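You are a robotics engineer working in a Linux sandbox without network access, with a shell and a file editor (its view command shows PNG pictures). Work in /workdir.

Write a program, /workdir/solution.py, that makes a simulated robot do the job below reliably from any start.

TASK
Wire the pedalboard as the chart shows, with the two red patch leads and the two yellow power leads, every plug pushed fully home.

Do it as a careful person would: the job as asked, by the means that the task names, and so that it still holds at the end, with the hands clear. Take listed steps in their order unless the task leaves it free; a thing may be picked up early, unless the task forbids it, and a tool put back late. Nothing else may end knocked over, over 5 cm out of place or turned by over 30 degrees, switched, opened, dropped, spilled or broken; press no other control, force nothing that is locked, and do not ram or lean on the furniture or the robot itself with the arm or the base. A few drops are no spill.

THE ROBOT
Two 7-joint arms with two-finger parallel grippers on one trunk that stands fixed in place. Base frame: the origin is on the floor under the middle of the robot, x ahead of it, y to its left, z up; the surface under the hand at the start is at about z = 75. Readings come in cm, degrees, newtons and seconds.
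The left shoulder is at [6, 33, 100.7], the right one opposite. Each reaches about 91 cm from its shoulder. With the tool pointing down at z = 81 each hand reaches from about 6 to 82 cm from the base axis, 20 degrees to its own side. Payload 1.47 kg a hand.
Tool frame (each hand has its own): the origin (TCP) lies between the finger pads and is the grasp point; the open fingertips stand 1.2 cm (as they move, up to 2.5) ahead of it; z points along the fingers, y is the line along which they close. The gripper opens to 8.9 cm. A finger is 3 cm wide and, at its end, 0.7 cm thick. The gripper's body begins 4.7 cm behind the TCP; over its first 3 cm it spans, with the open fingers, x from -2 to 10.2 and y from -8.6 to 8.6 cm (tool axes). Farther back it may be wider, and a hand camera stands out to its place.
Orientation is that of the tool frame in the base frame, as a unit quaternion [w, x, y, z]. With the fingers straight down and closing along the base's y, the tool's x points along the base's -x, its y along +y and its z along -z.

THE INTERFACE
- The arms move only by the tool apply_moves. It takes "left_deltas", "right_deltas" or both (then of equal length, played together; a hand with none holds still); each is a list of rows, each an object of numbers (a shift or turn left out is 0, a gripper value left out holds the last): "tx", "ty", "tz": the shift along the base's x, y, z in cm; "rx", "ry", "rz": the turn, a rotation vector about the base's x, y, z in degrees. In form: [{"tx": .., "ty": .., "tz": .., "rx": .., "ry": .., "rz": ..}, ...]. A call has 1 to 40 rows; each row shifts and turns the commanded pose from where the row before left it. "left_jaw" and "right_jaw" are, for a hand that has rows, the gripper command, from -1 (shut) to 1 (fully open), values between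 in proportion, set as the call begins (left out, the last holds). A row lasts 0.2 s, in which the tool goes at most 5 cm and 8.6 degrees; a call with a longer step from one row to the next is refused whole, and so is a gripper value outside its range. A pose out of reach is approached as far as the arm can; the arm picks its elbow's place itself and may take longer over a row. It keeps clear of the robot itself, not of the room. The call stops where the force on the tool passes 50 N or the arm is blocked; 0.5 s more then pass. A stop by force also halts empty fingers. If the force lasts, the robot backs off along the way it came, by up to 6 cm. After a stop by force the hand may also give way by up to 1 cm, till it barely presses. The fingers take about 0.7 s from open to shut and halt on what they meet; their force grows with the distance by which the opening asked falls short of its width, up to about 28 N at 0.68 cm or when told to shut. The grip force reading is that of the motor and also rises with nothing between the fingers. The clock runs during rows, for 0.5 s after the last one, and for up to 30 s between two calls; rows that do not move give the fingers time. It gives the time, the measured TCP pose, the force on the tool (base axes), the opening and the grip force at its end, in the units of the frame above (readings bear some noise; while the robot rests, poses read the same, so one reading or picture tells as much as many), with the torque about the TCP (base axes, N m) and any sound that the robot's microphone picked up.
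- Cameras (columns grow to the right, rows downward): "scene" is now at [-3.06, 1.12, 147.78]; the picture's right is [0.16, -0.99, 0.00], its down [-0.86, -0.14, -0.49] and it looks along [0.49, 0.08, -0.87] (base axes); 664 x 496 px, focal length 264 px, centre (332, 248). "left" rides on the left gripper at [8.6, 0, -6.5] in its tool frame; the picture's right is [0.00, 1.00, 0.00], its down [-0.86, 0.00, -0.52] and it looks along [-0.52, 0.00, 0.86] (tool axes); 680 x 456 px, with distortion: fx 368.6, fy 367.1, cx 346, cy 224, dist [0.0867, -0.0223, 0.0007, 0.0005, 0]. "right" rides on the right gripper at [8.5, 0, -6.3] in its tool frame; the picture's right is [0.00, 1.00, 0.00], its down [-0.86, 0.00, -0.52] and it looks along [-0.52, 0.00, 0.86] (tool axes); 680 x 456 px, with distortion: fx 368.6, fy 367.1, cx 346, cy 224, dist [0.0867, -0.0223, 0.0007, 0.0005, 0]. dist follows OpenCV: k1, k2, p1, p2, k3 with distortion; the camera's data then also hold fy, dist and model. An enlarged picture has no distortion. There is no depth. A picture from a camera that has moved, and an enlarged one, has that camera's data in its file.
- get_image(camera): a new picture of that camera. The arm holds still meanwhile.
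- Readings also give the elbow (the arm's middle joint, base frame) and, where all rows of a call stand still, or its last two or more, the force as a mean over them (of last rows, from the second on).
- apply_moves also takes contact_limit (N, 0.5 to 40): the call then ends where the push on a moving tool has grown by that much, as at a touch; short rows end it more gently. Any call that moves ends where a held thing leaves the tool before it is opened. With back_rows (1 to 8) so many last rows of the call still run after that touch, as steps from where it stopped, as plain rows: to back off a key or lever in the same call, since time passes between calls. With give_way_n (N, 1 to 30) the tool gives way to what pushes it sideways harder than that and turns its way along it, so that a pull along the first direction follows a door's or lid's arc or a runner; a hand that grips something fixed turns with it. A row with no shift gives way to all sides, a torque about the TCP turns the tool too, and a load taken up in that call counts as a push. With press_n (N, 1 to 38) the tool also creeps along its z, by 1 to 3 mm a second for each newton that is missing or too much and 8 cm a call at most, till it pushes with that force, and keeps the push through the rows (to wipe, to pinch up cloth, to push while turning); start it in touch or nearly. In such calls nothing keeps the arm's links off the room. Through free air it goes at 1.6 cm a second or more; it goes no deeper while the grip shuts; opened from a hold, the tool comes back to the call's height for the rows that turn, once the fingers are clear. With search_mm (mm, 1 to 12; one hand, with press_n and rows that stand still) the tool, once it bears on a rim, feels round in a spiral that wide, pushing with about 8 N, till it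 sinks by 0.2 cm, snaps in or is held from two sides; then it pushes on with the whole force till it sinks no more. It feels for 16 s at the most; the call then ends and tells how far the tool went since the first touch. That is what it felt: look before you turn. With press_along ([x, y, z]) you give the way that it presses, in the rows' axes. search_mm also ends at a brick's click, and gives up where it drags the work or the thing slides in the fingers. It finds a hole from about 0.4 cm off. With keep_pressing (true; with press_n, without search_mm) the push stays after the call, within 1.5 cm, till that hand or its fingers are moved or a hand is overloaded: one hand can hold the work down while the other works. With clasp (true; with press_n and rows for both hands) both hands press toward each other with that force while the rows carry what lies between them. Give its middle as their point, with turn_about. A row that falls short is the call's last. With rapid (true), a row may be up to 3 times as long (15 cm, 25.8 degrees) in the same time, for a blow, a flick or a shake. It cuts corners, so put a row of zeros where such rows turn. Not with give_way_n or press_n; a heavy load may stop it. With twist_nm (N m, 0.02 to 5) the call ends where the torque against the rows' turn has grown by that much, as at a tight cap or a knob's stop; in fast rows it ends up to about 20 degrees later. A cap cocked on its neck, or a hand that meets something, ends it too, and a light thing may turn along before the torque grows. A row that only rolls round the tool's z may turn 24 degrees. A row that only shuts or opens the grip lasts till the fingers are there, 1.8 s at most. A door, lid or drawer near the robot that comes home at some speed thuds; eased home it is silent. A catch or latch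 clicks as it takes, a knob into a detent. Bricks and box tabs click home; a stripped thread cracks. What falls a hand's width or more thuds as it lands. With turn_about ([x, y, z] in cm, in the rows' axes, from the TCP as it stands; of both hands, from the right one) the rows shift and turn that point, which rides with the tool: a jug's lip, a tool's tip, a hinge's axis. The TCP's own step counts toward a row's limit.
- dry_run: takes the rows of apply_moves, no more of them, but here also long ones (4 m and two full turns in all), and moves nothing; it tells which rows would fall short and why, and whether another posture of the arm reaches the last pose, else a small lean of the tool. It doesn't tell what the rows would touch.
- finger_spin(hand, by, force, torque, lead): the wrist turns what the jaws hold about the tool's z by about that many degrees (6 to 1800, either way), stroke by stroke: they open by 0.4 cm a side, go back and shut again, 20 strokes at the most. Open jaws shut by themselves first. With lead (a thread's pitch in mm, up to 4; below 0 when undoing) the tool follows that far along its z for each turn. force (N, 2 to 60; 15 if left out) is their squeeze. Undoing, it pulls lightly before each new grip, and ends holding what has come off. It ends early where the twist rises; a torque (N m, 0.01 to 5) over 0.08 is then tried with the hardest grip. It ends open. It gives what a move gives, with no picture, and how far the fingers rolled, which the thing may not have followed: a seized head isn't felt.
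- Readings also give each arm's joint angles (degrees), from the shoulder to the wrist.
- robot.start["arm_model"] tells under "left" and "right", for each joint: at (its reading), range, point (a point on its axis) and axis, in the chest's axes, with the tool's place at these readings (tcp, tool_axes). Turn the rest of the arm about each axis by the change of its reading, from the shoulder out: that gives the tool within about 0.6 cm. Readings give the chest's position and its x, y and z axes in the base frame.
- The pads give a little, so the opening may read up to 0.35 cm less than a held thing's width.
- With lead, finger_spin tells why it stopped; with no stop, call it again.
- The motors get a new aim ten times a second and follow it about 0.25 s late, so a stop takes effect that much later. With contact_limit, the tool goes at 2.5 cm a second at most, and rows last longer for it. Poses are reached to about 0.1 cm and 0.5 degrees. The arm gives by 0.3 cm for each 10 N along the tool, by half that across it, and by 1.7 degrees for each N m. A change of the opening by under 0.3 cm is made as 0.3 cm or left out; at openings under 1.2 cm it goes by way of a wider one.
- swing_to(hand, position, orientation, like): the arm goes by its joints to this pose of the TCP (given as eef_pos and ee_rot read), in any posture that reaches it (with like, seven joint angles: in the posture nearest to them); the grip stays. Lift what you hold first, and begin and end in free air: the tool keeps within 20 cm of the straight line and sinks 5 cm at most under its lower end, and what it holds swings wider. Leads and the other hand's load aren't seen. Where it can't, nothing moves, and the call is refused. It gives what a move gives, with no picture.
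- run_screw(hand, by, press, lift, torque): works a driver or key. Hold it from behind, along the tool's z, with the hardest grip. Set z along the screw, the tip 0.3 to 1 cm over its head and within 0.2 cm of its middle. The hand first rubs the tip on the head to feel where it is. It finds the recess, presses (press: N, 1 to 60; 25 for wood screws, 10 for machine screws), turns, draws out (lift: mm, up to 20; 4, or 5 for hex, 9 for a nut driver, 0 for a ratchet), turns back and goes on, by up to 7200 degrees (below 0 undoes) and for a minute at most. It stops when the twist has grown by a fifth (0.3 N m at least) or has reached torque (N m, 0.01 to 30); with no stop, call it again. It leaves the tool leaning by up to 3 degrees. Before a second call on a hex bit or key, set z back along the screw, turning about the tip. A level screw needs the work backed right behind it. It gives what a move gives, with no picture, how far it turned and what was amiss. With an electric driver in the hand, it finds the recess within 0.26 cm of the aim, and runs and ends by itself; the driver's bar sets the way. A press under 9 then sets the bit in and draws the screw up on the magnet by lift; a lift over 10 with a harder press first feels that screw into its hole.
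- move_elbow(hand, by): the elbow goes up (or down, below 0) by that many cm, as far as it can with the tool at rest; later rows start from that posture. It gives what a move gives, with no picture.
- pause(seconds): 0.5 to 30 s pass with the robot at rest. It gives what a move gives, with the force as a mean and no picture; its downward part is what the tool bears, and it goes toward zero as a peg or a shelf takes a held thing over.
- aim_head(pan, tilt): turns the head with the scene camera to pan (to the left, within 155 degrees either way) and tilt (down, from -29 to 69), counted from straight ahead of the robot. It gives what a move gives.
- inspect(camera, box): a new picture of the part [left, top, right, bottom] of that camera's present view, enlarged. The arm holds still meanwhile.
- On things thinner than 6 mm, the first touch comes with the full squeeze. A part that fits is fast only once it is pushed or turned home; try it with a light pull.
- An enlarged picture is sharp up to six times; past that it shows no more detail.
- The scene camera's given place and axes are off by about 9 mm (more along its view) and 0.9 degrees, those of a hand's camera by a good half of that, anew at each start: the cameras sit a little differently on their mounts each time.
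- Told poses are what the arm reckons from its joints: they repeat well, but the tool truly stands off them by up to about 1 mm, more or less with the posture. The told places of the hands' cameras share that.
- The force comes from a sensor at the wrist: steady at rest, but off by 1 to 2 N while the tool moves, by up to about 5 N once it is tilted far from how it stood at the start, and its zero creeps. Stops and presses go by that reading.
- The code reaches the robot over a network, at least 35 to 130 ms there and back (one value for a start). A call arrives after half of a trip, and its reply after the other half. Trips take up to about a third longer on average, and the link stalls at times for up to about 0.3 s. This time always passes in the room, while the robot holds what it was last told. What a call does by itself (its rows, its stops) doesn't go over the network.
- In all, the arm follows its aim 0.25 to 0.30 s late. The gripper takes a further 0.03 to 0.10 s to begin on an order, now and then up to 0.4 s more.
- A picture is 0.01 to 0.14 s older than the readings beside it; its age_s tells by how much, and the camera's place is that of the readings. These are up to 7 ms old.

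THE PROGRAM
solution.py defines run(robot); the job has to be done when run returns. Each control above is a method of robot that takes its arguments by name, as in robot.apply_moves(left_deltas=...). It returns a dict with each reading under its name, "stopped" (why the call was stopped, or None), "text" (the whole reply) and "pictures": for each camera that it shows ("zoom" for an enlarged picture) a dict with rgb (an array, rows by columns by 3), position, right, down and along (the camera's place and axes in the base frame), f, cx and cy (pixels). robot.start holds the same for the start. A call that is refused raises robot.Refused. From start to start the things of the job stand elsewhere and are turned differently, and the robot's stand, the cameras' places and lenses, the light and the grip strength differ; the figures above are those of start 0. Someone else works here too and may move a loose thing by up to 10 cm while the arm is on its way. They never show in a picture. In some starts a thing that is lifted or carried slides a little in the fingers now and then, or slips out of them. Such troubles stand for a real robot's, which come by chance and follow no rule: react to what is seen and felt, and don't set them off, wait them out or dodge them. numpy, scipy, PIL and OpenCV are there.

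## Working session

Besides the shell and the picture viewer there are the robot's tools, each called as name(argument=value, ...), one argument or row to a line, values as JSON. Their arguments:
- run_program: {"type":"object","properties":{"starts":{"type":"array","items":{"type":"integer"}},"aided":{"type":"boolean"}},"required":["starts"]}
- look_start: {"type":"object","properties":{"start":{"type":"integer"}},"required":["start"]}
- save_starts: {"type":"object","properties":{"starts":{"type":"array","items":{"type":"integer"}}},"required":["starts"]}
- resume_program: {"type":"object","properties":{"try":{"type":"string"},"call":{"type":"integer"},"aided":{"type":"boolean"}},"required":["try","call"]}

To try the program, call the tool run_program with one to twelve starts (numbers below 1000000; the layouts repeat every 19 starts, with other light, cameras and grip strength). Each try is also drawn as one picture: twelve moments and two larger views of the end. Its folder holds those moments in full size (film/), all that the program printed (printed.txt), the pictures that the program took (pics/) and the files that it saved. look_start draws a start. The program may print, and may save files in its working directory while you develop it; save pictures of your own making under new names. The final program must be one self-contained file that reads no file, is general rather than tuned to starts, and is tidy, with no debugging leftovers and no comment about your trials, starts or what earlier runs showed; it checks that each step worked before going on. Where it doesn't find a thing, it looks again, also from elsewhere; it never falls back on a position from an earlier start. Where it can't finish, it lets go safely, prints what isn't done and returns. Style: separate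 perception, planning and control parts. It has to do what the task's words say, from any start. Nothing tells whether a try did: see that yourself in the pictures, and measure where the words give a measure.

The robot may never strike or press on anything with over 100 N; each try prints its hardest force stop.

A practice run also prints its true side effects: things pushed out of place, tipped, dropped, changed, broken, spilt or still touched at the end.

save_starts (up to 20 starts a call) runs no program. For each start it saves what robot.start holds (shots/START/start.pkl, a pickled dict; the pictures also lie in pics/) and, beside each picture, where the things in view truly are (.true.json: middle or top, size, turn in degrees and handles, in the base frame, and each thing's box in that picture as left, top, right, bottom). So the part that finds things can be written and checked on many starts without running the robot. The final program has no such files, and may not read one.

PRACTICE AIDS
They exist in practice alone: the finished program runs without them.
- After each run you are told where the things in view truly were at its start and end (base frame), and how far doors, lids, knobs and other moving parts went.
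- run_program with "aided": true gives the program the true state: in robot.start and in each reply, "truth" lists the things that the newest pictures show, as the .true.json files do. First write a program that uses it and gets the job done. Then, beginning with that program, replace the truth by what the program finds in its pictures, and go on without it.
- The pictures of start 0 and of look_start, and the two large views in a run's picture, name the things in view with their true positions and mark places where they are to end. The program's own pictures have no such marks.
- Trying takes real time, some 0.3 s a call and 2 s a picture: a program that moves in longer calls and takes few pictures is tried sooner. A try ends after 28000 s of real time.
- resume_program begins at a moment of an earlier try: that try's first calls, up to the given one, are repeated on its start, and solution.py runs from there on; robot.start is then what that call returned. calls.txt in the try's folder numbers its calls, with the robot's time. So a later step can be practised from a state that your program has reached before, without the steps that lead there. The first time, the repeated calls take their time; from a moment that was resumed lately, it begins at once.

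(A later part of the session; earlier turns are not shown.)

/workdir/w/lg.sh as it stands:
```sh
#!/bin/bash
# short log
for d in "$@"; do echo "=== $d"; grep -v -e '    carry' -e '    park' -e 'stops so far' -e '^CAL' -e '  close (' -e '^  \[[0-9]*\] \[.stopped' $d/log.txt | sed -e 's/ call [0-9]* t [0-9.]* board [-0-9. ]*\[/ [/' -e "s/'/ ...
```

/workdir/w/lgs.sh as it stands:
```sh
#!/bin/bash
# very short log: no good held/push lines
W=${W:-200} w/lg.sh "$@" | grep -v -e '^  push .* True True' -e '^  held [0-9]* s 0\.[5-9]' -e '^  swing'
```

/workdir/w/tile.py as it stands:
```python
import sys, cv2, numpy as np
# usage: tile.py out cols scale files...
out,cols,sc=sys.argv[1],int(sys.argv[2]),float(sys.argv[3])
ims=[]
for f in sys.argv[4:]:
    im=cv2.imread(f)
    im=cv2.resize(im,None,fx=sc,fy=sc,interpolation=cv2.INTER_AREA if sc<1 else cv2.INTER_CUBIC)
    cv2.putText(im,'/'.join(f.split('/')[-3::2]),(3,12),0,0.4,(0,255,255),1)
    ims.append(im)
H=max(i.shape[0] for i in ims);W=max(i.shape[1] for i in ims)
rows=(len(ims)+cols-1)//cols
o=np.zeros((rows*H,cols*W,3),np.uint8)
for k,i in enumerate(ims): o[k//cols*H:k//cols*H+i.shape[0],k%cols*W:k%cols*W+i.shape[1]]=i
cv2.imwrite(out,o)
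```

run_program(
  starts=[153,154,155,156,157,160,161,162,164,165,166,168],
  aided=true,
)

```text
start 153: the program ran to its end; ended at 793 s after 359 calls; force stops 0; side effects: none; picture: runs/022_start153/film.png
truly, at the start (base frame, cm): red patch lead middle [52.5, 12.6, 75.4]; jack plug middle [53.3, 2.9, 75.7], turned 167.0 degrees; jack plug middle [47.5, 4.3, 75.7], turned 167.0 degrees; red patch lead middle [52.2, -27.6, 75.4]; jack plug middle [45.9, -20.2, 75.7], turned 22.0 degrees; jack plug middle [51.4, -18.0, 75.7], turned 23.0 degrees; yellow power lead middle [46.5, 0.1, 75.2]; power plug middle [53.1, -10.4, 75.5], turned 176.0 degrees; power plug middle [47.1, -10.0, 75.5], turned 176.0 degrees; yellow power lead middle [37.1, -23.8, 75.2]; power plug middle [35.2, -12.1, 75.5], turned -6.0 degrees; power plug middle [41.2, -12.7, 75.5], turned -6.0 degrees; pedalboard middle [63.8, -7.7, 79.7], turned -91.0 degrees
truly, at the end (base frame, cm): red patch lead middle [48.2, 4.9, 79.5]; jack plug middle [57.4, 7.2, 80.4], turned -92.0 degrees; jack plug middle [57.3, 2.4, 80.4], turned -91.0 degrees; red patch lead middle [48.0, -7.2, 79.4]; jack plug middle [57.2, -5.2, 80.4], turned -91.0 degrees; jack plug middle [57.0, -10.0, 80.4], turned -91.0 degrees; yellow power lead middle [48.4, -14.9, 80.3]; power plug middle [55.9, -30.0, 80.4], turned -91.0 degrees; power plug middle [56.5, -1.4, 80.4], turned 89.0 degrees; yellow power lead middle [45.3, -20.0, 77.9]; power plug middle [55.9, -26.2, 80.4], turned -91.0 degrees; purple key switch middle [50.7, -52.8, 76.5], turned -180.0 degrees; blue key switch middle [54.9, -57.2, 76.5], turned 0.0 degrees; switch rack middle [54.9, -55.0, 75.5], turned -90.0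 degrees; orange key switch middle [59.1, -52.8, 76.5], turned -90.0 degrees

start 154: the program ran to its end; ended at 1232 s after 581 calls; force stops 0; side effects: none; picture: runs/022_start154/film.png
truly, at the start (base frame, cm): red patch lead middle [41.2, 9.7, 75.4]; jack plug middle [42.3, 0.1, 75.7], turned 169.0 degrees; jack plug middle [36.4, 1.3, 75.7], turned 169.0 degrees; red patch lead middle [42.3, -23.0, 75.4]; jack plug middle [36.8, -15.0, 75.7], turned 16.0 degrees; jack plug middle [42.6, -13.4, 75.7], turned 16.0 degrees; yellow power lead middle [27.5, 1.1, 75.2]; power plug middle [28.6, -10.3, 75.5], turned 177.0 degrees; power plug middle [22.6, -10.0, 75.5], turned 177.0 degrees; yellow power lead middle [26.9, -12.3, 75.3]; power plug middle [23.4, -0.8, 75.5], turned -2.0 degrees; power plug middle [29.4, -1.0, 75.5], turned -2.0 degrees; pedalboard middle [53.7, -2.6, 79.7], turned -89.0 degrees; purple key switch middle [40.7, -47.8, 76.5], turned -180.0 degrees; orange key switch middle [49.1, -47.8, 76.5], turned -90.0 degrees; switch rack middle [44.9, -50.0, 75.5], turned -90.0 degrees
truly, at the end (base frame, cm): red patch lead middle [37.6, 9.3, 79.5]; jack plug middle [46.7, 12.0, 80.4], turned -89.0 degrees; jack plug middle [46.8, 7.2, 80.4], turned -89.0 degrees; red patch lead middle [37.9, -2.8, 79.0]; jack plug middle [47.0, -0.4, 80.4], turned -89.0 degrees; jack plug middle [46.9, -5.2, 80.4], turned -88.0 degrees; yellow power lead middle [35.6, 12.9, 76.3]; power plug middle [35.6, -3.1, 76.4], turned 65.0 degrees; power plug middle [36.6, 27.2, 70.2], turned 75.0 degrees; yellow power lead middle [35.8, -15.4, 78.0]; power plug middle [46.4, -9.0, 80.4], turned -89.0 degrees; power plug middle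 [46.7, -21.4, 80.4], turned -89.0 degrees; purple key switch middle [40.7, -47.8, 76.5], turned -180.0 degrees; blue key switch middle [44.9, -52.2, 76.5], turned 0.0 degrees; switch rack middle [44.9, -50.0, 75.5], turned -90.0 degrees; orange key switch middle [49.1, -47.8, 76.5], turned -90.0 degrees
Not done: no lead joins chorus DC and supply 9V

start 155: the program ran to its end; ended at 856 s after 386 calls; force stops 0; side effects: none; picture: runs/022_start155/film.png
truly, at the start (base frame, cm): red patch lead middle [47.0, 34.4, 75.4]; jack plug middle [48.3, 24.8, 75.7], turned 169.0 degrees; jack plug middle [42.4, 25.9, 75.7], turned 169.0 degrees; red patch lead middle [41.4, -11.2, 75.4]; jack plug middle [41.2, -1.5, 75.7], turned -17.0 degrees; jack plug middle [46.9, -3.3, 75.7], turned -17.0 degrees; yellow power lead middle [31.6, 26.7, 75.2]; power plug middle [37.6, 16.5, 75.5], turned -165.0 degrees; power plug middle [31.8, 14.9, 75.5], turned -165.0 degrees; yellow power lead middle [40.4, 5.6, 75.2]; power plug middle [41.9, 17.1, 75.5], turned -17.0 degrees; power plug middle [47.6, 15.3, 75.5], turned -17.0 degrees; pedalboard middle [58.4, 13.8, 79.7], turned -89.0 degrees; purple key switch middle [45.7, -32.8, 76.5], turned -180.0 degrees
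truly, at the end (base frame, cm): red patch lead middle [42.4, 25.9, 79.5]; jack plug middle [51.5, 28.6, 80.4], turned -90.0 degrees; jack plug middle [51.6, 23.7, 80.4], turned -89.0 degrees; red patch lead middle [42.5, 13.7, 79.5]; jack plug middle [51.5, 16.2, 80.4], turned -90.0 degrees; jack plug middle [51.7, 11.3, 80.4], turned -89.0 degrees; yellow power lead middle [42.8, 5.5, 78.7]; power plug middle [50.9, 19.9, 80.4], turned -87.0 degrees; power plug middle [51.3, -8.7, 80.4], turned -89.0 degrees; yellow power lead middle [40.5, 1.3, 77.6]; power plug middle [51.1, 7.5, 80.4], turned -90.0 degrees; power plug middle [51.2, -4.9, 80.4], turned -89.0 degrees; keypad case middle [50.9, -51.0, 76.7], turned -90.0 degrees; purple key switch middle [45.7, -32.8, 76.5], turned -180.0 degrees; blue key switch middle [49.9, -37.2, 76.5], turned 0.0 degrees; switch rack middle [49.9, -35.0, 75.5], turned -90.0 degrees

start 156: the program ran to its end; ended at 1366 s after 603 calls; force stops 0; side effects: none; picture: runs/022_start156/film.png
truly, at the start (base frame, cm): red patch lead middle [41.7, 21.5, 75.4]; jack plug middle [45.3, 12.5, 75.7], turned -176.0 degrees; jack plug middle [39.3, 12.1, 75.7], turned -176.0 degrees; red patch lead middle [42.8, -19.0, 75.4]; jack plug middle [39.2, -10.0, 75.7], turned 3.0 degrees; jack plug middle [45.3, -9.7, 75.7], turned 3.0 degrees; yellow power lead middle [31.4, 16.6, 75.2]; power plug middle [35.7, 5.5, 75.5], turned -173.0 degrees; power plug middle [29.7, 4.9, 75.5], turned -173.0 degrees; yellow power lead middle [41.8, -7.2, 75.2]; power plug middle [39.8, 4.4, 75.5], turned -5.0 degrees; power plug middle [45.8, 3.9, 75.5], turned -5.0 degrees; pedalboard middle [56.6, -1.5, 79.7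], turned -94.0 degrees; purple key switch middle [45.7, -42.8, 76.5], turned -180.0 degrees; orange key switch middle [54.1, -42.8, 76.5], turned -90.0 degrees; switch rack middle [49.9, -45.0, 75.5], turned -90.0 degrees
truly, at the end (base frame, cm): red patch lead middle [41.8, 11.4, 79.5]; jack plug middle [51.0, 13.5, 80.4], turned -93.0 degrees; jack plug middle [50.8, 8.7, 80.4], turned -92.0 degrees; red patch lead middle [42.4, 0.4, 78.9]; jack plug middle [50.2, -3.6, 80.4], turned -93.0 degrees; jack plug middle [50.6, 1.1, 80.4], turned -92.0 degrees; yellow power lead middle [43.1, -8.1, 80.0]; power plug middle [48.7, -23.6, 80.4], turned -92.0 degrees; power plug middle [50.0, 5.0, 80.4], turned -93.0 degrees; yellow power lead middle [38.4, -14.2, 78.6]; power plug middle [48.7, -19.8, 80.4], turned -96.0 degrees; power plug middle [49.5, -7.4, 80.4], turned -92.0 degrees; purple key switch middle [45.7, -42.8, 76.5], turned -180.0 degrees; blue key switch middle [49.9, -47.2, 76.5], turned 0.0 degrees; switch rack middle [49.9, -45.0, 75.5], turned -90.0 degrees; orange key switch middle [54.1, -42.8, 76.5], turned -90.0 degrees

start 157: the program ran to its end; ended at 738 s after 344 calls; force stops 0; side effects: none; picture: runs/022_start157/film.png
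truly, at the start (base frame, cm): red patch lead middle [36.3, 13.3, 75.4]; jack plug middle [40.6, 4.7, 75.7], turned -172.0 degrees; jack plug middle [34.7, 3.8, 75.7], turned -172.0 degrees; red patch lead middle [35.9, -26.3, 75.5]; jack plug middle [36.8, -16.7, 75.7], turned -23.0 degrees; jack plug middle [42.2, -19.0, 75.7], turned -23.0 degrees; yellow power lead middle [25.6, 13.4, 75.2]; power plug middle [29.4, 2.2, 75.5], turned -176.0 degrees; power plug middle [23.4, 1.8, 75.5], turned -176.0 degrees; yellow power lead middle [32.0, -22.4, 75.2]; power plug middle [24.8, -13.1, 75.5], turned 22.0 degrees; power plug middle [30.2, -10.6, 75.5], turned 23.0 degrees; orange key switch middle [49.1, -52.8, 76.5], turned -90.0 degrees; purple key switch middle [40.7, -52.8, 76.5], turned -180.0 degrees; switch rack middle [44.9, -55.0, 75.5], turned -90.0 degrees; blue key switch middle [44.9, -57.2, 76.5], turned 0.0 degrees
truly, at the end (base frame, cm): red patch lead middle [37.2, 4.2, 79.5]; jack plug middle [46.4, 6.5, 80.4], turned -91.0 degrees; jack plug middle [46.3, 1.7, 80.4], turned -91.0 degrees; red patch lead middle [38.0, -7.0, 79.0]; jack plug middle [46.1, -10.7, 80.4], turned -91.0 degrees; jack plug middle [46.2, -5.9, 80.4], turned -90.0 degrees; yellow power lead middle [37.1, -16.2, 78.9]; power plug middle [45.6, -2.1, 80.4], turned -91.0 degrees; power plug middle [45.2, -30.7, 80.4], turned -92.0 degrees; yellow power lead middle [34.5, -20.7, 77.8]; power plug middle [45.4, -14.5, 80.4], turned -93.0 degrees; power plug middle [45.2, -26.9, 80.4], turned -91.0 degrees; purple key switch middle [40.7, -52.8, 76.5], turned -180.0 degrees; blue key switch middle [44.9, -57.2, 76.5], turned 0.0 degrees; switch rack middle [44.9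, -55.0, 75.5], turned -90.0 degrees; orange key switch middle [49.1, -52.8, 76.5], turned -90.0 degrees

start 160: the program ran to its end; ended at 758 s after 385 calls; force stops 0; side effects: none; picture: runs/022_start160/film.png
truly, at the start (base frame, cm): red patch lead middle [41.2, 32.5, 75.4]; jack plug middle [43.3, 23.0, 75.7], turned 174.0 degrees; jack plug middle [37.3, 23.6, 75.7], turned 174.0 degrees; red patch lead middle [39.7, -17.2, 75.4]; jack plug middle [36.6, -8.1, 75.7], turned 1.0 degrees; jack plug middle [42.6, -8.0, 75.7], turned 1.0 degrees; yellow power lead middle [32.8, 30.4, 75.2]; power plug middle [31.1, 18.7, 75.5], turned 157.0 degrees; power plug middle [25.6, 21.0, 75.5], turned 157.0 degrees; yellow power lead middle [29.3, -8.2, 75.2]; power plug middle [26.8, 3.4, 75.5], turned -2.0 degrees; power plug middle [32.8, 3.2, 75.5], turned -2.0 degrees; pedalboard middle [53.4, 9.6, 79.7], turned -89.0 degrees; purple key switch middle [40.7, -37.8, 76.5], turned -180.0 degrees; orange key switch middle [49.1, -37.8, 76.5], turned -90.0 degrees
truly, at the end (base frame, cm): red patch lead middle [37.3, 21.6, 79.5]; jack plug middle [46.4, 24.3, 80.4], turned -89.0 degrees; jack plug middle [46.5, 19.5, 80.4], turned -88.0 degrees; red patch lead middle [37.6, 9.3, 79.5]; jack plug middle [46.6, 11.9, 80.4], turned -89.0 degrees; jack plug middle [46.8, 7.1, 80.4], turned -88.0 degrees; yellow power lead middle [34.8, 38.0, 56.3]; power plug middle [35.8, 37.2, 77.2], turned 108.0 degrees; yellow power lead middle [35.5, -3.3, 77.9]; power plug middle [46.2, 3.3, 80.4], turned -88.0 degrees; power plug middle [46.5, -9.1, 80.4], turned -88.0 degrees; purple key switch middle [40.7, -37.8, 76.5], turned -180.0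 degrees; blue key switch middle [44.9, -42.2, 76.5], turned 0.0 degrees; keypad case middle [45.9, -56.0, 76.7], turned -90.0 degrees; switch rack middle [44.9, -40.0, 75.5], turned -90.0 degrees; orange key switch middle [49.1, -37.8, 76.5], turned -90.0 degrees
Not done: no lead joins chorus DC and supply 9V

start 161: the program ran to its end; ended at 728 s after 337 calls; force stops 0; side effects: none; picture: runs/022_start161/film.png
truly, at the start (base frame, cm): red patch lead middle [53.9, 19.2, 75.4]; jack plug middle [55.8, 9.8, 75.7], turned 173.0 degrees; jack plug middle [49.8, 10.5, 75.7], turned 173.0 degrees; red patch lead middle [53.4, -11.6, 75.4]; jack plug middle [49.7, -2.7, 75.7], turned 4.0 degrees; jack plug middle [55.7, -2.3, 75.7], turned 4.0 degrees; yellow power lead middle [37.1, 24.1, 75.2]; power plug middle [45.0, 15.3, 75.5], turned -153.0 degrees; power plug middle [39.7, 12.5, 75.5], turned -153.0 degrees; yellow power lead middle [48.9, -24.7, 75.2]; power plug middle [42.4, -14.8, 75.5], turned 18.0 degrees; power plug middle [48.1, -12.9, 75.5], turned 18.0 degrees; pedalboard middle [65.3, -2.6, 79.7], turned -91.0 degrees; purple key switch middle [55.7, -42.8, 76.5], turned -180.0 degrees
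truly, at the end (base frame, cm): red patch lead middle [49.6, 9.9, 79.5]; jack plug middle [58.8, 12.3, 80.4], turned -91.0 degrees; jack plug middle [58.7, 7.5, 80.4], turned -91.0 degrees; red patch lead middle [50.4, -1.2, 79.0]; jack plug middle [58.5, -4.9, 80.4], turned -91.0 degrees; jack plug middle [58.6, -0.2, 80.4], turned -90.0 degrees; yellow power lead middle [49.4, -10.4, 78.8]; power plug middle [57.9, 3.7, 80.4], turned -90.0 degrees; power plug middle [57.5, -24.9, 80.4], turned -90.0 degrees; yellow power lead middle [46.9, -14.9, 77.8]; power plug middle [57.7, -8.7, 80.4], turned -97.0 degrees; power plug middle [57.5, -21.1, 80.4], turned -91.0 degrees; purple key switch middle [55.7, -42.8, 76.5], turned -180.0 degrees; blue key switch middle [59.9, -47.2, 76.5], turned 0.0 degrees; switch rack middle [59.9, -45.0, 75.5], turned -90.0 degrees

start 162: the program ran to its end; ended at 1413 s after 633 calls; force stops 0; side effects: none; picture: runs/022_start162/film.png
truly, at the start (base frame, cm): red patch lead middle [46.5, 34.8, 75.4]; jack plug middle [50.0, 25.8, 75.7], turned -177.0 degrees; jack plug middle [44.1, 25.4, 75.7], turned -177.0 degrees; red patch lead middle [48.3, -5.8, 75.4]; jack plug middle [44.5, 3.1, 75.7], turned 5.0 degrees; jack plug middle [50.5, 3.6, 75.7], turned 5.0 degrees; yellow power lead middle [49.0, 24.8, 75.2]; power plug middle [47.4, 13.1, 75.5], turned 157.0 degrees; power plug middle [41.9, 15.4, 75.5], turned 157.0 degrees; yellow power lead middle [38.6, -4.8, 75.2]; power plug middle [35.3, 6.5, 75.5], turned 1.0 degrees; power plug middle [41.3, 6.7, 75.5], turned 1.0 degrees; pedalboard middle [62.7, 13.4, 79.7], turned -86.0 degrees; purple key switch middle [50.7, -32.8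, 76.5], turned -180.0 degrees
truly, at the end (base frame, cm): red patch lead middle [46.1, 24.7, 79.5]; jack plug middle [55.1, 27.8, 80.4], turned -87.0 degrees; jack plug middle [55.4, 23.0, 80.4], turned -86.0 degrees; red patch lead middle [46.9, 12.6, 79.5]; jack plug middle [55.9, 15.4, 80.4], turned -87.0 degrees; jack plug middle [56.2, 10.6, 80.4], turned -86.0 degrees; yellow power lead middle [39.5, 26.4, 75.6]; power plug middle [38.4, 6.6, 75.5], turned 35.0 degrees; power plug middle [42.9, 42.2, 70.5], turned 0.0 degrees; yellow power lead middle [45.3, -0.3, 77.9]; power plug middle [55.7, 6.8, 80.4], turned -88.0 degrees; power plug middle [56.5, -5.6, 80.4], turned -87.0 degrees; purple key switch middle [50.7, -32.8, 76.5], turned -180.0 degrees; keypad case middle [55.9, -51.0, 76.7], turned -90.0 degrees; blue key switch middle [54.9, -37.2, 76.5], turned 0.0 degrees; switch rack middle [54.9, -35.0, 75.5], turned -90.0 degrees
Not done: no lead joins chorus DC and supply 9V

start 164: the program ran to its end; ended at 1636 s after 785 calls; force stops 0; side effects: none; picture: runs/022_start164/film.png
truly, at the start (base frame, cm): red patch lead middle [52.0, 30.3, 75.4]; jack plug middle [55.5, 21.3, 75.7], turned -177.0 degrees; jack plug middle [49.5, 20.9, 75.7], turned -177.0 degrees; red patch lead middle [51.7, -5.9, 75.5]; jack plug middle [49.8, 3.6, 75.7], turned -6.0 degrees; jack plug middle [56.0, 2.8, 75.7], turned -7.0 degrees; yellow power lead middle [38.8, 37.0, 75.2]; power plug middle [47.5, 29.0, 75.5], turned -147.0 degrees; power plug middle [42.5, 25.7, 75.5], turned -147.0 degrees; yellow power lead middle [47.4, 1.8, 75.2]; power plug middle [45.0, 13.4, 75.5], turned -3.0 degrees; power plug middle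 [51.0, 13.1, 75.5], turned -3.0 degrees; pedalboard middle [65.3, 9.2, 79.7], turned -89.0 degrees; purple key switch middle [55.7, -32.8, 76.5], turned -180.0 degrees; orange key switch middle [64.1, -32.8, 76.5], turned -90.0 degrees; switch rack middle [59.9, -35.0, 75.5], turned -90.0 degrees
truly, at the end (base frame, cm): red patch lead middle [50.2, 20.3, 79.1]; jack plug middle [58.5, 19.1, 80.4], turned -89.0 degrees; jack plug middle [58.4, 23.8, 80.4], turned -88.0 degrees; red patch lead middle [49.7, 9.1, 79.2]; jack plug middle [58.7, 11.5, 80.4], turned -89.0 degrees; jack plug middle [58.8, 6.6, 80.4], turned -88.0 degrees; yellow power lead middle [39.8, 37.6, 75.2]; power plug middle [47.6, 29.0, 75.5], turned -150.0 degrees; power plug middle [42.5, 25.8, 75.5], turned -151.0 degrees; yellow power lead middle [40.6, -12.0, 73.9]; power plug middle [33.8, -13.3, 58.2], turned 8.0 degrees; power plug middle [58.5, -9.6, 80.4], turned -90.0 degrees; purple key switch middle [55.7, -32.8, 76.5], turned -180.0 degrees; keypad case middle [60.9, -51.0, 76.7], turned -90.0 degrees; blue key switch middle [59.9, -37.2, 76.5], turned 0.0 degrees
Not done: no lead joins chorus DC and supply 9V
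Not done: no lead joins delay DC and supply 12V

start 165: the program ran to its end; ended at 1811 s after 882 calls; force stops 0; side effects: none; picture: runs/022_start165/film.png
truly, at the start (base frame, cm): red patch lead middle [50.2, 15.0, 75.4]; jack plug middle [56.7, 7.9, 75.7], turned -155.0 degrees; jack plug middle [51.3, 5.4, 75.7], turned -155.0 degrees; red patch lead middle [51.2, -26.3, 75.4]; jack plug middle [50.9, -16.6, 75.7], turned -16.0 degrees; jack plug middle [56.6, -18.3, 75.7], turned -16.0 degrees; yellow power lead middle [40.4, 17.3, 75.2]; power plug middle [45.8, 6.8, 75.5], turned -167.0 degrees; power plug middle [40.0, 5.4, 75.5], turned -167.0 degrees; yellow power lead middle [48.6, -16.6, 75.2]; power plug middle [47.9, -6.8, 75.5], turned 14.0 degrees; power plug middle [53.7, -5.3, 75.5], turned 14.0 degrees; pedalboard middle [68.2, -9.9, 79.7], turned -89.0 degrees
truly, at the end (base frame, cm): red patch lead middle [52.1, 2.0, 79.5]; jack plug middle [61.2, 4.7, 80.4], turned -89.0 degrees; jack plug middle [61.3, -0.1, 80.4], turned -88.0 degrees; red patch lead middle [53.3, -9.2, 79.0]; jack plug middle [61.6, -12.5, 80.4], turned -89.0 degrees; jack plug middle [61.5, -7.7, 80.4], turned -88.0 degrees; yellow power lead middle [50.4, -22.9, 77.8]; power plug middle [61.0, -16.3, 80.4], turned -88.0 degrees; power plug middle [61.3, -28.7, 80.4], turned -87.0 degrees; yellow power lead middle [42.4, -36.5, 75.9]; power plug middle [61.5, -32.5, 80.4], turned 94.0 degrees; power plug middle [31.4, -39.4, 62.7], turned 150.0 degrees; purple key switch middle [55.7, -52.8, 76.5], turned -180.0 degrees; blue key switch middle [59.9, -57.2, 76.5], turned 0.0 degrees; switch rack middle [59.9, -55.0, 75.5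], turned -90.0 degrees
Not done: no lead joins chorus DC and supply 9V

start 166: the program ran to its end; ended at 730 s after 339 calls; force stops 0; side effects: none; picture: runs/022_start166/film.png
truly, at the start (base frame, cm): red patch lead middle [57.6, 33.2, 75.4]; jack plug middle [57.5, 23.6, 75.7], turned 161.0 degrees; jack plug middle [51.8, 25.5, 75.7], turned 161.0 degrees; red patch lead middle [54.8, -5.2, 75.5]; jack plug middle [52.1, 4.1, 75.7], turned -2.0 degrees; jack plug middle [58.0, 3.9, 75.7], turned -1.0 degrees; yellow power lead middle [47.6, 28.7, 75.2]; power plug middle [47.5, 16.9, 75.5], turned 165.0 degrees; power plug middle [41.7, 18.4, 75.5], turned 165.0 degrees; yellow power lead middle [52.7, -16.0, 75.2]; power plug middle [47.1, -5.6, 75.5], turned 14.0 degrees; power plug middle [52.9, -4.2, 75.5], turned 14.0 degrees; pedalboard middle [66.9, 10.6, 79.7], turned -90.0 degrees; purple key switch middle [55.7, -32.8, 76.5], turned -180.0 degrees
truly, at the end (base frame, cm): red patch lead middle [51.9, 21.9, 79.0]; jack plug middle [60.1, 20.6, 80.4], turned -91.0 degrees; jack plug middle [60.2, 25.4, 80.4], turned -90.0 degrees; red patch lead middle [51.1, 10.8, 79.4]; jack plug middle [60.2, 13.0, 80.4], turned -90.0 degrees; jack plug middle [60.2, 8.2, 80.4], turned -90.0 degrees; yellow power lead middle [51.1, 2.6, 79.1]; power plug middle [59.5, 16.8, 80.4], turned -90.0 degrees; power plug middle [59.5, -11.8, 80.4], turned -92.0 degrees; yellow power lead middle [48.7, -1.9, 77.8]; power plug middle [59.5, 4.4, 80.4], turned -91.0 degrees; power plug middle [59.4, -8.0, 80.4], turned -90.0 degrees; purple key switch middle [55.7, -32.8, 76.5], turned -180.0 degrees; keypad case middle [60.9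, -51.0, 76.7], turned -90.0 degrees; blue key switch middle [59.9, -37.2, 76.5], turned 0.0 degrees

start 168: the program ran to its end; ended at 833 s after 384 calls; force stops 0; side effects: none; picture: runs/022_start168/film.png
truly, at the start (base frame, cm): red patch lead middle [49.1, 6.2, 75.4]; jack plug middle [52.7, -2.8, 75.7], turned -176.0 degrees; jack plug middle [46.7, -3.2, 75.7], turned -176.0 degrees; red patch lead middle [50.1, -29.1, 75.4]; jack plug middle [45.1, -20.9, 75.7], turned 13.0 degrees; jack plug middle [51.0, -19.5, 75.7], turned 13.0 degrees; yellow power lead middle [37.2, 16.7, 75.2]; power plug middle [40.0, 5.2, 75.5], turned 179.0 degrees; power plug middle [34.0, 5.4, 75.5], turned 179.0 degrees; yellow power lead middle [39.8, -23.0, 75.2]; power plug middle [39.7, -11.5, 75.5], turned -8.0 degrees; power plug middle [45.7, -12.4, 75.5], turned -8.0 degrees; purple key switch middle [50.7, -52.8, 76.5], turned -180.0 degrees; pedalboard middle [63.1, -9.4, 79.7], turned -92.0 degrees; orange key switch middle [59.1, -52.8, 76.5], turned -90.0 degrees; switch rack middle [54.9, -55.0, 75.5], turned -90.0 degrees
truly, at the end (base frame, cm): red patch lead middle [47.8, 3.5, 79.5]; jack plug middle [57.0, 5.7, 80.4], turned -92.0 degrees; jack plug middle [56.8, 0.8, 80.4], turned -92.0 degrees; red patch lead middle [47.3, -8.7, 79.4]; jack plug middle [56.5, -6.7, 80.4], turned -92.0 degrees; jack plug middle [56.2, -11.5, 80.4], turned -92.0 degrees; yellow power lead middle [46.9, -16.8, 79.3]; power plug middle [55.9, -2.9, 80.4], turned -92.0 degrees; power plug middle [54.8, -31.5, 80.4], turned -94.0 degrees; yellow power lead middle [44.5, -21.3, 77.8]; power plug middle [55.0, -27.7, 80.4], turned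 -93.0 degrees; purple key switch middle [50.7, -52.8, 76.5], turned -180.0 degrees; blue key switch middle [54.9, -57.2, 76.5], turned 0.0 degrees; switch rack middle [54.9, -55.0, 75.5], turned -90.0 degrees; orange key switch middle [59.1, -52.8, 76.5], turned -90.0 degrees
```

```bash
cd /workdir; cp -r src w/src_022; W=150 w/lgs.sh runs/022_start{154,160,162} | grep -v -e 'TROUBLE 4[0-9] ' -e '^SURVEY 1 ' | awk '/^===/{p=0; print} /R1 R2/{p=1} p' | head -120
```

```text
=== runs/022_start154
SURVEY 6 [R1 R2 y:(24.1,1.4,89)-(18.2,1.1,89), y:(19.0,-6.1,-96)-(25.0,-5.6,-95)]
STEP y (18.2,1.1,89)^ right 90/2.4 -> delay DC+supply 12V (16.0,-46.0) @(20.2,-18.3) via (18.2,1.7) c9.6
  TROUBLE 225 stopped in row 5 (right hand): the held thing left the tool
  PUTDOWN [right] [0.0]
SURVEY 7 [R1 R2 y:(25.3,-4.7,-103)-(27.0,-5.2,-105), y:(24.3,1.1,98)-(26.2,1.3,88)]
STEP y cable(22.0,-6.6) right 114/1.9 -> delay DC+supply 12V (8.0,-28.0) @(18.1,-11.5) via (22.0,-6.6) c12.4
SURVEY 8 [R1 R2 y:(24.7,-4.9,-109)-(26.9,-5.3,-91), y:(19.5,-7.5,121)]
  far (19.5,-7.5,121) spot (18.1,-11.5) hand (8.1,-28.0) trail 24.0 [left 122/2.4 c2.7, left -57/2.4 c4.0]
  LAYOVER (13.0,-22.0)
SURVEY 9 [R1 R2 y:(24.6,-5.0,-106)-(27.8,-5.1,-96), y:(13.5,-21.5,-82)]
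  far (13.5,-21.5,-82) spot (13.0,-22.0) hand (13.0,6.0) trail 28.2 [right -81/2.4 c0.2, right 98/2.4 c4.2]
SURVEY 10 [R1 R2 Y1, y:(24.6,-5.0,-106)-(27.8,-5.1,-95)]
STEP y (24.6,-5.0,-106) left -105/2.1 -> chorus DC+supply 9V (8.0,26.0) @(22.8,2.2) via (24.6,-5.6) c1.9
SURVEY 11 [R1 R2 Y1]
  far None spot (22.8,2.2) hand (8.0,26.1) None None
SURVEY 12 [R1 R2 Y1]
  far None spot (20.1,7.9) hand (10.0,33.9) None None
SURVEY 13 [R1 R2 Y1]
  far None spot (16.3,20.7) hand (10.0,48.1) None None
SURVEY 14 [R1 R2 Y1]
  far None spot (16.2,21.2) hand (8.0,47.9) None None
SURVEY 15 [R1 R2 Y1]
  far None spot (16.2,21.2) hand (8.0,48.0) None None
SURVEY 16 [R1 R2 Y1]
  far None spot (16.2,21.2) hand (8.0,48.0) None None
SURVEY 17 [R1 R2 Y1, y:chorus DC]
HANDVIEW 18 [R1 R2 Y1, y:chorus DC]
HANDVIEW 19 [R1 R2 Y1, y:chorus DC]
STEP y chorus DC right 1/2.0 -> chorus DC+supply 9V (24.0,-4.0) @(13.2,21.8) via (4.2,6.2) c10.3
  [393] [heard: pop]
  pull 1.08:-5/2 0.91:-7/1 0.19:0/2 -0.09:-1/2 -0.39:-1/2 -0.71:-1/2 -1.45:-1/2
  TROUBLE 398 stopped in row 18 (right hand): TOUCH
  PUTDOWN [right] [0.97]
SURVEY 20 [R1 R2 Y1, y:(6.2,6.6,-51)]
HANDVIEW 21 [R1 R2 Y1, y:(6.1,6.6,-51)]
HANDVIEW 22 [R1 R2 Y1, y:(6.2,6.7,-50)]
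STEP y cable(17.2,13.5) right -36/1.9 ->  (28.4,13.4)   c36.2
  TROUBLE 425 a hand has lost its hold
SURVEY 23 [R1 R2 Y1, y:(13.5,16.0,-29)]
HANDVIEW 24 [R1 R2 Y1, y:(13.6,16.1,-30)]
HANDVIEW 25 [R1 R2 Y1, y:(13.6,16.2,-27)]
STEP y cable(17.4,17.0) right 6/1.9 -> chorus DC+supply 9V (22.0,-0.0) @(14.1,22.1) via (19.7,17.0)LOW c11.0
  TROUBLE 453 stopped in row 20 (right hand): TOUCH
  PUTDOWN [right] [0.29]
SURVEY 26 [R1 R2 Y1, y:(19.0,1.6,-66)]
HANDVIEW 27 [R1 R2 Y1, y:(19.0,1.4,-64)]
HANDVIEW 28 [R1 R2 Y1, y:(19.0,1.7,-65)]
STEP y (19.0,1.6,-66) right -64/2.4 -> chorus DC+supply 9V (16.0,-6.0) @(13.0,21.8) via (18.7,1.0) c4.2
  TROUBLE 482 stopped in row 13 (right hand): TOUCH
  PUTDOWN [right] [1.01]
SURVEY 29 [R1 R2 Y1, y:(11.9,0.4,-27)]
HANDVIEW 30 [R1 R2 Y1, y:(9.6,2.9,4)]
HANDVIEW 31 [R1 R2 Y1, y:(9.5,3.5,-7)]
STEP y cable(16.0,3.2) right -39/1.9 -> chorus DC+supply 9V (18.0,-0.0) @(14.1,22.0) via (19.8,3.2)LOW c11.2
  TROUBLE 508 the fingers shut to 0.0 cm
SURVEY 32 [R1 R2 Y1, y:(10.5,3.6,13)]
HANDVIEW 33 [R1 R2 Y1, y:(10.6,3.6,13)]
HANDVIEW 34 [R1 R2 Y1, y:(10.5,3.6,13)]
STEP y cable(16.4,4.2) right 152/1.9 -> chorus DC+supply 9V (14.0,-0.0) @(12.9,21.5) via (16.4,4.2) c13.0
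  TROUBLE 534 stopped in row 16 (right hand): TOUCH
  PUTDOWN [right] [0.21]
SURVEY 35 [R1 R2 Y1]
HANDVIEW 36 [R1 R2 Y1]
HANDVIEW 37 [R1 R2 Y1, y:(12.0,0.6,-53)]
STEP y cable(14.9,4.8) right -64/1.9 -> chorus DC+supply 9V (16.0,-0.0) @(13.0,22.0) via (20.3,4.8)LOW c12.0
  TROUBLE 563 the fingers shut to 0.0 cm
SURVEY 38 [R1 R2 Y1, y:(11.8,0.0,-30)]
HANDVIEW 39 [R1 R2 Y1]
HANDVIEW 40 [R1 R2 Y1, y:(12.1,0.4,-52)]
END real 1679 s
=== runs/022_start160
SURVEY 8 [R1 R2 y:(20.9,13.2,-115)-(15.5,10.7,-115), y:(20.7,-6.6,88)-(15.0,-7.0,90)]
STEP y (15.0,-7.0,90) right 92/2.4 -> delay DC+supply 12V (12.0,-34.0) @(20.3,-7.3) via (15.0,-6.4) c0.1
SURVEY 9 [R1 R2 y:(20.9,13.2,-115)-(15.5,10.7,-115), y:(21.3,-6.5,95)]
  far (21.3,-6.5,95) spot (20.3,-7.3) hand (12.0,-34.0) trail 29.6 [left 96/2.4 c0.7, left -83/2.4 c4.0]
SURVEY 10 [R1 R2 Y1, y:(20.9,13.2,-115)-(15.5,10.7,-115)]
STEP y cable(12.0,18.3) left -117/1.6 -> chorus DC+supply 9V (12.0,30.0) @(20.9,13.2) via (12.0,18.3) c11.4
  TROUBLE 304 a hand has lost its hold
  PUTDOWN [left] [0.07]
SURVEY 11 [R1 R2 Y1, y:(9.9,28.0,4)]
  [313] [heard: thud]
HANDVIEW 12 [R1 R2 Y1]
HANDVIEW 13 [R1 R2 Y1]
  dry: right hand would fall short: row 5, 6, 7, 8, 9 (row 5: the arm is stretched; short by 2.7 cm and 2.0 degrees; another posture of the arm reache
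  dry: right hand would fall short: row 5, 6, 7, 8, 9 (row 5: the arm is stretched; short by 2.6 cm and 3.0 degrees; another posture of the arm reache
STEP y (9.9,28.0,4) left -173/2.4 ->  (13.0,22.0)   c26.1
  close None
  TROUBLE 328 the plug isnt where it was seen
SURVEY 14 [R1 R2 Y1]
HANDVIEW 15 [R1 R2 Y1]
HANDVIEW 16 [R1 R2 Y1]
SURVEY 17 [R1 R2 Y1]
HANDVIEW 18 [R1 R2 Y1]
HANDVIEW 19 [R1 R2 Y1]
SURVEY 20 [R1 R2 Y1]
HANDVIEW 21 [R1 R2 Y1]
HANDVIEW 22 [R1 R2 Y1]
SURVEY 23 [R1 R2 Y1]
HANDVIEW 24 [R1 R2 Y1]
HANDVIEW 25 [R1 R2 Y1]
END real 934 s
=== runs/022_start162
SURVEY 6 [R1 R2 y:(21.7,-6.3,90)-(15.7,-6.5,90), y:(14.1,4.3,-118)-(8.7,1.7,-117)]
STEP y (15.7,-6.5,90) right 94/2.4 -> delay DC+supply 12V (18.0,-34.0) @(21.7,-6.2) via (15.8,-5.9) c0.0
SURVEY 7 [R1 R2 y:(14.1,4.3,-118)-(8.7,1.7,-117), y:(20.2,-6.0,79)]
  far (20.2,-6.0,79) spot (21.7,-6.2) hand (17.9,-34.0) trail 28.7 [left 82/2.4 c0.2, left -97/2.4 c4.0]
SURVEY 8 [R1 R2 Y1, y:(14.1,4.3,-118)-(8.7,1.7,-117)]
STEP y cable(12.6,7.3) left 72/1.9 -> chorus DC+supply 9V (26.0,42.0) @(17.5,19.5) via (19.2,7.3)LOW c15.9
SURVEY 9 [R1 R2 Y1, y:(20.0,16.7,-92)]
  far (20.0,16.7,-92) spot (17.5,19.5) hand (26.1,42.0) trail 26.6 [right -88/2.4 c1.8, right 91/2.4 c5.8]
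  LAYOVER (21.0,7.0)
SURVEY 10 [R1 R2 Y1]
  far None spot (21.0,7.0) hand (21.0,-21.0) None None
SURVEY 11 [R1 R2 Y1]
  far None spot (21.6,-0.3) hand (26.0,-28.0) None None
SURVEY 12 [R1 R2 Y1]
  far None spot (21.3,-6.5) hand (16.0,-34.0) None None
SURVEY 13 [R1 R2 Y1]
  far None spot (20.6,-20.0) hand (22.0,-48.0) None None
```

```bash
cd /workdir && python3 w/tile.py /tmp/t1.png 3 0.55 runs/022_start154/sv{06,07,10,11}.jpg runs/022_start160/sv{10,11}.jpg runs/022_start162/sv{08,09,10}.jpg; W=150 w/lgs.sh runs/022_start{164,165,156} | grep -v -e 'TROUBLE 4[0-9] ' -e '^SURVEY 1 ' -e HANDVIEW | awk '/^===/{n=0} n++<32'
```

```text
=== runs/022_start164
SURVEY 2 [r:(9.5,14.6,-90)-(3.5,14.8,-86), r:(9.8,-7.6,86)-(3.6,-8.6,81), y:(14.1,3.7,89)-(8.1,3.2,88), y:(16.9,18.0,-62)-(11.8,21.1,-61)]
STEP r (9.5,14.6,-90) left -89/2.8 -> fuzz OUT  @(12.0,33.8)  c4.1
SURVEY 3 [r:fuzz OUT-(12.2,28.1,74), r:(9.8,-7.6,86)-(3.6,-8.6,81), y:(14.1,3.7,89)-(8.2,3.2,88), y:(11.7,21.2,-64)-(16.9,17.9,-62)]
STEP r (12.2,28.1,74) left 75/2.8 -> chorus IN    c1.3
SURVEY 4 [R1 r:(9.8,-7.6,86)-(3.6,-8.5,81), y:(14.1,3.7,89)-(8.1,3.2,87), y:(16.9,18.0,-62)-(11.7,21.1,-64)]
STEP r (9.8,-7.6,86)^ right 87/2.8 -> chorus OUT  @(12.0,-16.6)  c8.3
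SURVEY 5 [R1 r:chorus OUT-(11.7,-13.1,-74), y:(14.1,3.7,89)-(8.1,3.2,89), y:(16.9,17.9,-62)-(11.7,21.1,-64)]
STEP r (11.7,-13.1,-74)^ left -72/2.8 -> delay IN    c2.8
  close None
  TROUBLE 174 the plug isnt where it was seen
SURVEY 6 [R1 r:chorus OUT-(11.7,-13.1,-73), y:(14.1,3.6,87)-(8.1,3.2,89), y:(16.9,17.9,-62)-(11.7,21.2,-64)]
STEP r (11.7,-13.1,-73)^ right -72/2.8 -> delay IN    c6.7
  close None
  held 4 s 0.30 dtip [-0.78  0.11] pitch 4.3 off [-1. -0.] w 1.32 truth-prior [-1.28 -0.11 -0.08] tilt 91 yaw 1
  push delay IN True False n 18 peak 19.6 end(u,v,h) [-2.54 -0.07  0.05]
  TROUBLE 216 stopped in row 1 (right hand): TOUCH
SURVEY 7 [R1 R2 y:(17.0,18.0,-62)-(11.8,21.2,-64), y:(14.2,3.7,88)-(8.3,3.2,88)]
STEP r delay IN left 1/2.4 -> delay IN   RESEAT c-20.0
SURVEY 8 [R1 R2 y:(17.0,18.0,-63)-(11.8,21.2,-64), y:(14.3,3.7,88)-(8.3,3.2,89)]
STEP y cable(15.2,-4.4) right -93/1.9 -> delay DC+supply 12V (20.0,-30.0) @(14.8,-11.5) via (19.5,-4.4)LOW c13.8
  TROUBLE 262 a hand has lost its hold
  PUTDOWN [right] [0.0]
SURVEY 9 [R1 R2 y:(17.0,18.0,-63)-(11.8,21.2,-64), y:(15.2,-9.5,48)]
STEP y (15.2,-9.5,48) left 50/2.4 -> delay DC+supply 12V (8.0,28.0) @(19.6,2.5) via (14.8,-9.1) c5.4
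SURVEY 12 [R1 R2 y:(17.0,18.0,-62)-(11.8,21.2,-62)]
  far None spot (19.6,2.5) hand (8.1,28.0) None None
SURVEY 13 [R1 R2 y:(17.0,18.0,-62)-(11.8,21.2,-64), y:(25.2,31.4,72)-(25.2,29.9,-70)]
  far None spot (19.5,8.4) hand (24.0,35.9) None None
SURVEY 14 [R1 R2 y:(17.0,18.0,-62)-(11.8,21.2,-64)]
  far None spot (19.7,14.1) hand (18.0,42.0) None None
SURVEY 15 [R1 R2 y:(17.0,18.0,-62)-(11.8,21.2,-64)]
=== runs/022_start165
SURVEY 2 [r:(12.0,-8.6,73)-(6.3,-10.4,71), r:(11.3,17.8,-68)-(5.8,20.2,-67), y:(13.8,2.5,106)-(8.0,3.9,105), y:(21.8,17.1,-82)-(16.0,18.3,-82)]
STEP r (11.3,17.8,-68) left -66/2.8 -> chorus IN  @(12.0,29.0)  c1.7
SURVEY 3 [r:chorus IN-(12.2,22.3,73), r:(12.0,-8.6,73)-(6.3,-10.4,71), y:(13.8,2.5,106)-(8.0,3.9,105), y:(21.8,17.1,-82)-(16.0,18.2,-81)]
STEP r (12.2,22.3,73) left 75/2.8 -> fuzz OUT    c0.8
SURVEY 4 [R1 r:(12.0,-8.6,73)-(6.3,-10.4,71), y:(13.8,2.5,106)-(8.0,3.9,105), y:(21.8,17.1,-82)-(16.0,18.3,-82)]
STEP r (12.0,-8.6,73)^ right 74/2.8 -> delay IN  @(12.0,-21.4)  c5.6
SURVEY 5 [R1 r:delay IN-(12.4,-15.5,-75), y:(13.8,2.5,106)-(8.0,3.9,105), y:(21.8,17.1,-82)-(16.0,18.3,-82)]
STEP r (12.4,-15.5,-75) right -73/2.8 -> chorus OUT    c1.3
SURVEY 6 [R1 R2 y:(13.9,2.6,105)-(7.9,3.9,106), y:(21.8,17.1,-82)-(16.0,18.3,-82)]
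STEP y (16.0,18.3,-82) left -80/2.4 -> delay DC+supply 12V (22.0,46.0) @(21.8,18.0) via (15.9,17.7) c10.8
SURVEY 7 [R1 R2 y:(13.9,2.6,105)-(7.9,3.9,105), y:(22.7,16.8,-86)]
  far (22.7,16.8,-86) spot (21.8,18.0) hand (22.0,46.0) trail 29.8 [right -85/2.4 c0.2, right 94/2.4 c4.0]
SURVEY 8 [R1 R2 Y1, y:(13.9,2.6,105)-(7.9,3.9,106)]
STEP y cable(10.4,-3.4) right 57/1.9 -> chorus DC+supply 9V (26.0,-20.0) @(17.2,-2.2) via (26.0,-3.4)LOW c13.6
  TROUBLE 286 stopped in row 9 (right hand): TOUCH
  PUTDOWN [right] [0.0]
SURVEY 9 [R1 R2 Y1, y:(16.7,-17.9,-12)]
STEP y (16.7,-17.9,-12)^ right -11/2.1 -> chorus DC+supply 9V (22.0,-44.0) @(30.7,-17.4) via (16.1,-18.1) c13.4
SURVEY 12 [R1 R2 Y1]
  far None spot (30.7,-17.4) hand (22.0,-44.0) None None
SURVEY 13 [R1 R2 Y1]
  far None spot (28.5,-22.0) hand (14.0,-46.0) None None
SURVEY 14 [R1 R2 Y1]
  far None spot (28.5,-22.0) hand (14.0,-46.0) None None
SURVEY 15 [R1 R2 Y1]
  far None spot (28.5,-22.0) hand (18.1,-48.1) None None
SURVEY 16 [R1 R2 Y1]
  far None spot (28.4,-22.1) hand (18.0,-48.0) None None
SURVEY 17 [R1 R2 Y1]
  far None spot (28.5,-22.0) hand (14.0,-46.0) None None
SURVEY 18 [R1 R2 Y1, y:supply 9V]
=== runs/022_start156
SURVEY 2 [r:(4.3,-11.3,96)-(10.3,-12.0,97), r:(12.4,14.9,-83)-(6.4,15.7,-84), y:(11.1,3.8,89)-(5.1,3.7,90), y:(21.3,5.7,-82)-(15.4,6.8,-83)]
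STEP r (12.4,14.9,-83) left -87/2.8 -> chorus IN  @(12.0,29.0)  c0.5
SURVEY 3 [r:chorus IN-(12.2,22.7,72), r:(4.3,-11.3,96)-(10.3,-12.0,98), y:(15.4,6.8,-82)-(21.3,5.7,-82), y:(11.1,3.8,89)-(5.1,3.7,90)]
STEP r (12.2,22.7,72) left 69/2.8 -> fuzz OUT    c0.7
SURVEY 4 [R1 r:(4.3,-11.3,96)-(10.3,-12.0,98), y:(15.4,6.8,-83)-(21.3,5.7,-83), y:(11.1,3.8,89)-(5.1,3.7,90)]
STEP r (10.3,-12.0,98)^ right 94/2.8 -> delay IN  @(12.0,-21.4)  c6.2
SURVEY 5 [R1 r:delay IN-(12.2,-14.4,-68), y:(15.4,6.8,-83)-(21.3,5.7,-82), y:(11.1,3.8,89)-(5.1,3.7,90)]
STEP r (12.2,-14.4,-68)^ right -72/2.8 -> chorus OUT    c3.2
SURVEY 6 [R1 R2 y:(15.4,6.8,-82)-(21.3,5.7,-83), y:(5.1,3.7,89)]
STEP y (15.3,6.9,-81) left -85/2.4 -> delay DC+supply 12V (12.0,32.0) @(21.0,5.5) via (15.3,6.3) c10.1
SURVEY 9 [R1 R2 y:(21.8,5.8,-110), y:(5.1,3.7,89)]
  far (21.8,5.8,-110) spot (21.0,5.5) hand (12.0,31.9) trail 28.5 [right -114/2.4 c2.0, right 65/2.4 c4.0]
  held 5 s 0.35 dtip [-0.02  0.2 ] pitch -0.2 off [14.  7.] w 1.0 truth-prior [ 0.08 -0.02  0.81] tilt 116 yaw 10
  [252] [the left tool went since the first touch: [0.6, -0.3, -0.2]]
  push delay DC True False n 18 peak 23.2 end(u,v,h) [-1.71 -0.08 -0.24]
  TROUBLE 265 stopped in row 1 (left hand): TOUCH
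  TROUBLE 267 stopped in row 1 (left hand): TOUCH
  TROUBLE 273 the board isnt where it was seen
  TROUBLE 278 the board isnt where it was seen
  PUTDOWN [right] [0.96]
SURVEY 10 [R1 R2 y:(5.4,3.7,92)-(11.5,4.1,90)]
STEP y cable(11.7,-2.1) right -98/1.9 -> delay DC+supply 12V (14.0,-32.0) @(10.5,-11.1) via (19.0,-2.1)LOW c13.3
SURVEY 13 [R1 R2 y:(11.0,-41.2,175)-(8.6,-9.2,95)]
  far (8.6,-9.2,95) spot (10.5,-11.1) hand (14.0,-32.0) trail 24.0 [left 92/2.4 c0.5]
  LAYOVER (13.0,-22.0)
SURVEY 14 [R1 R2 y:(15.4,-20.7,-137), y:(13.0,-26.3,-121)]
  far (15.4,-20.7,-137) spot (13.0,-22.0) hand (13.0,6.0) trail 27.2 [right 39/2.4 c4.1]
  held 7 s 0.35 dtip [-0.38  0.26] pitch -1.6 off [1. 2.] w 0.96 truth-prior [ 0.18  0.01 -0.04] tilt 89 yaw 5
  push supply 12V True False n 10 peak 12.7 end(u,v,h) [-0.9  -0.05 -0.  ]
SURVEY 15 [R1 R2 Y1, y:(13.5,-26.4,-133)]
  dry: left hand would fall short: row 9, 10 (row 9: the arm would meet the other arm; short by 5.5 cm and 12.0 degrees; another posture of the arm re
```

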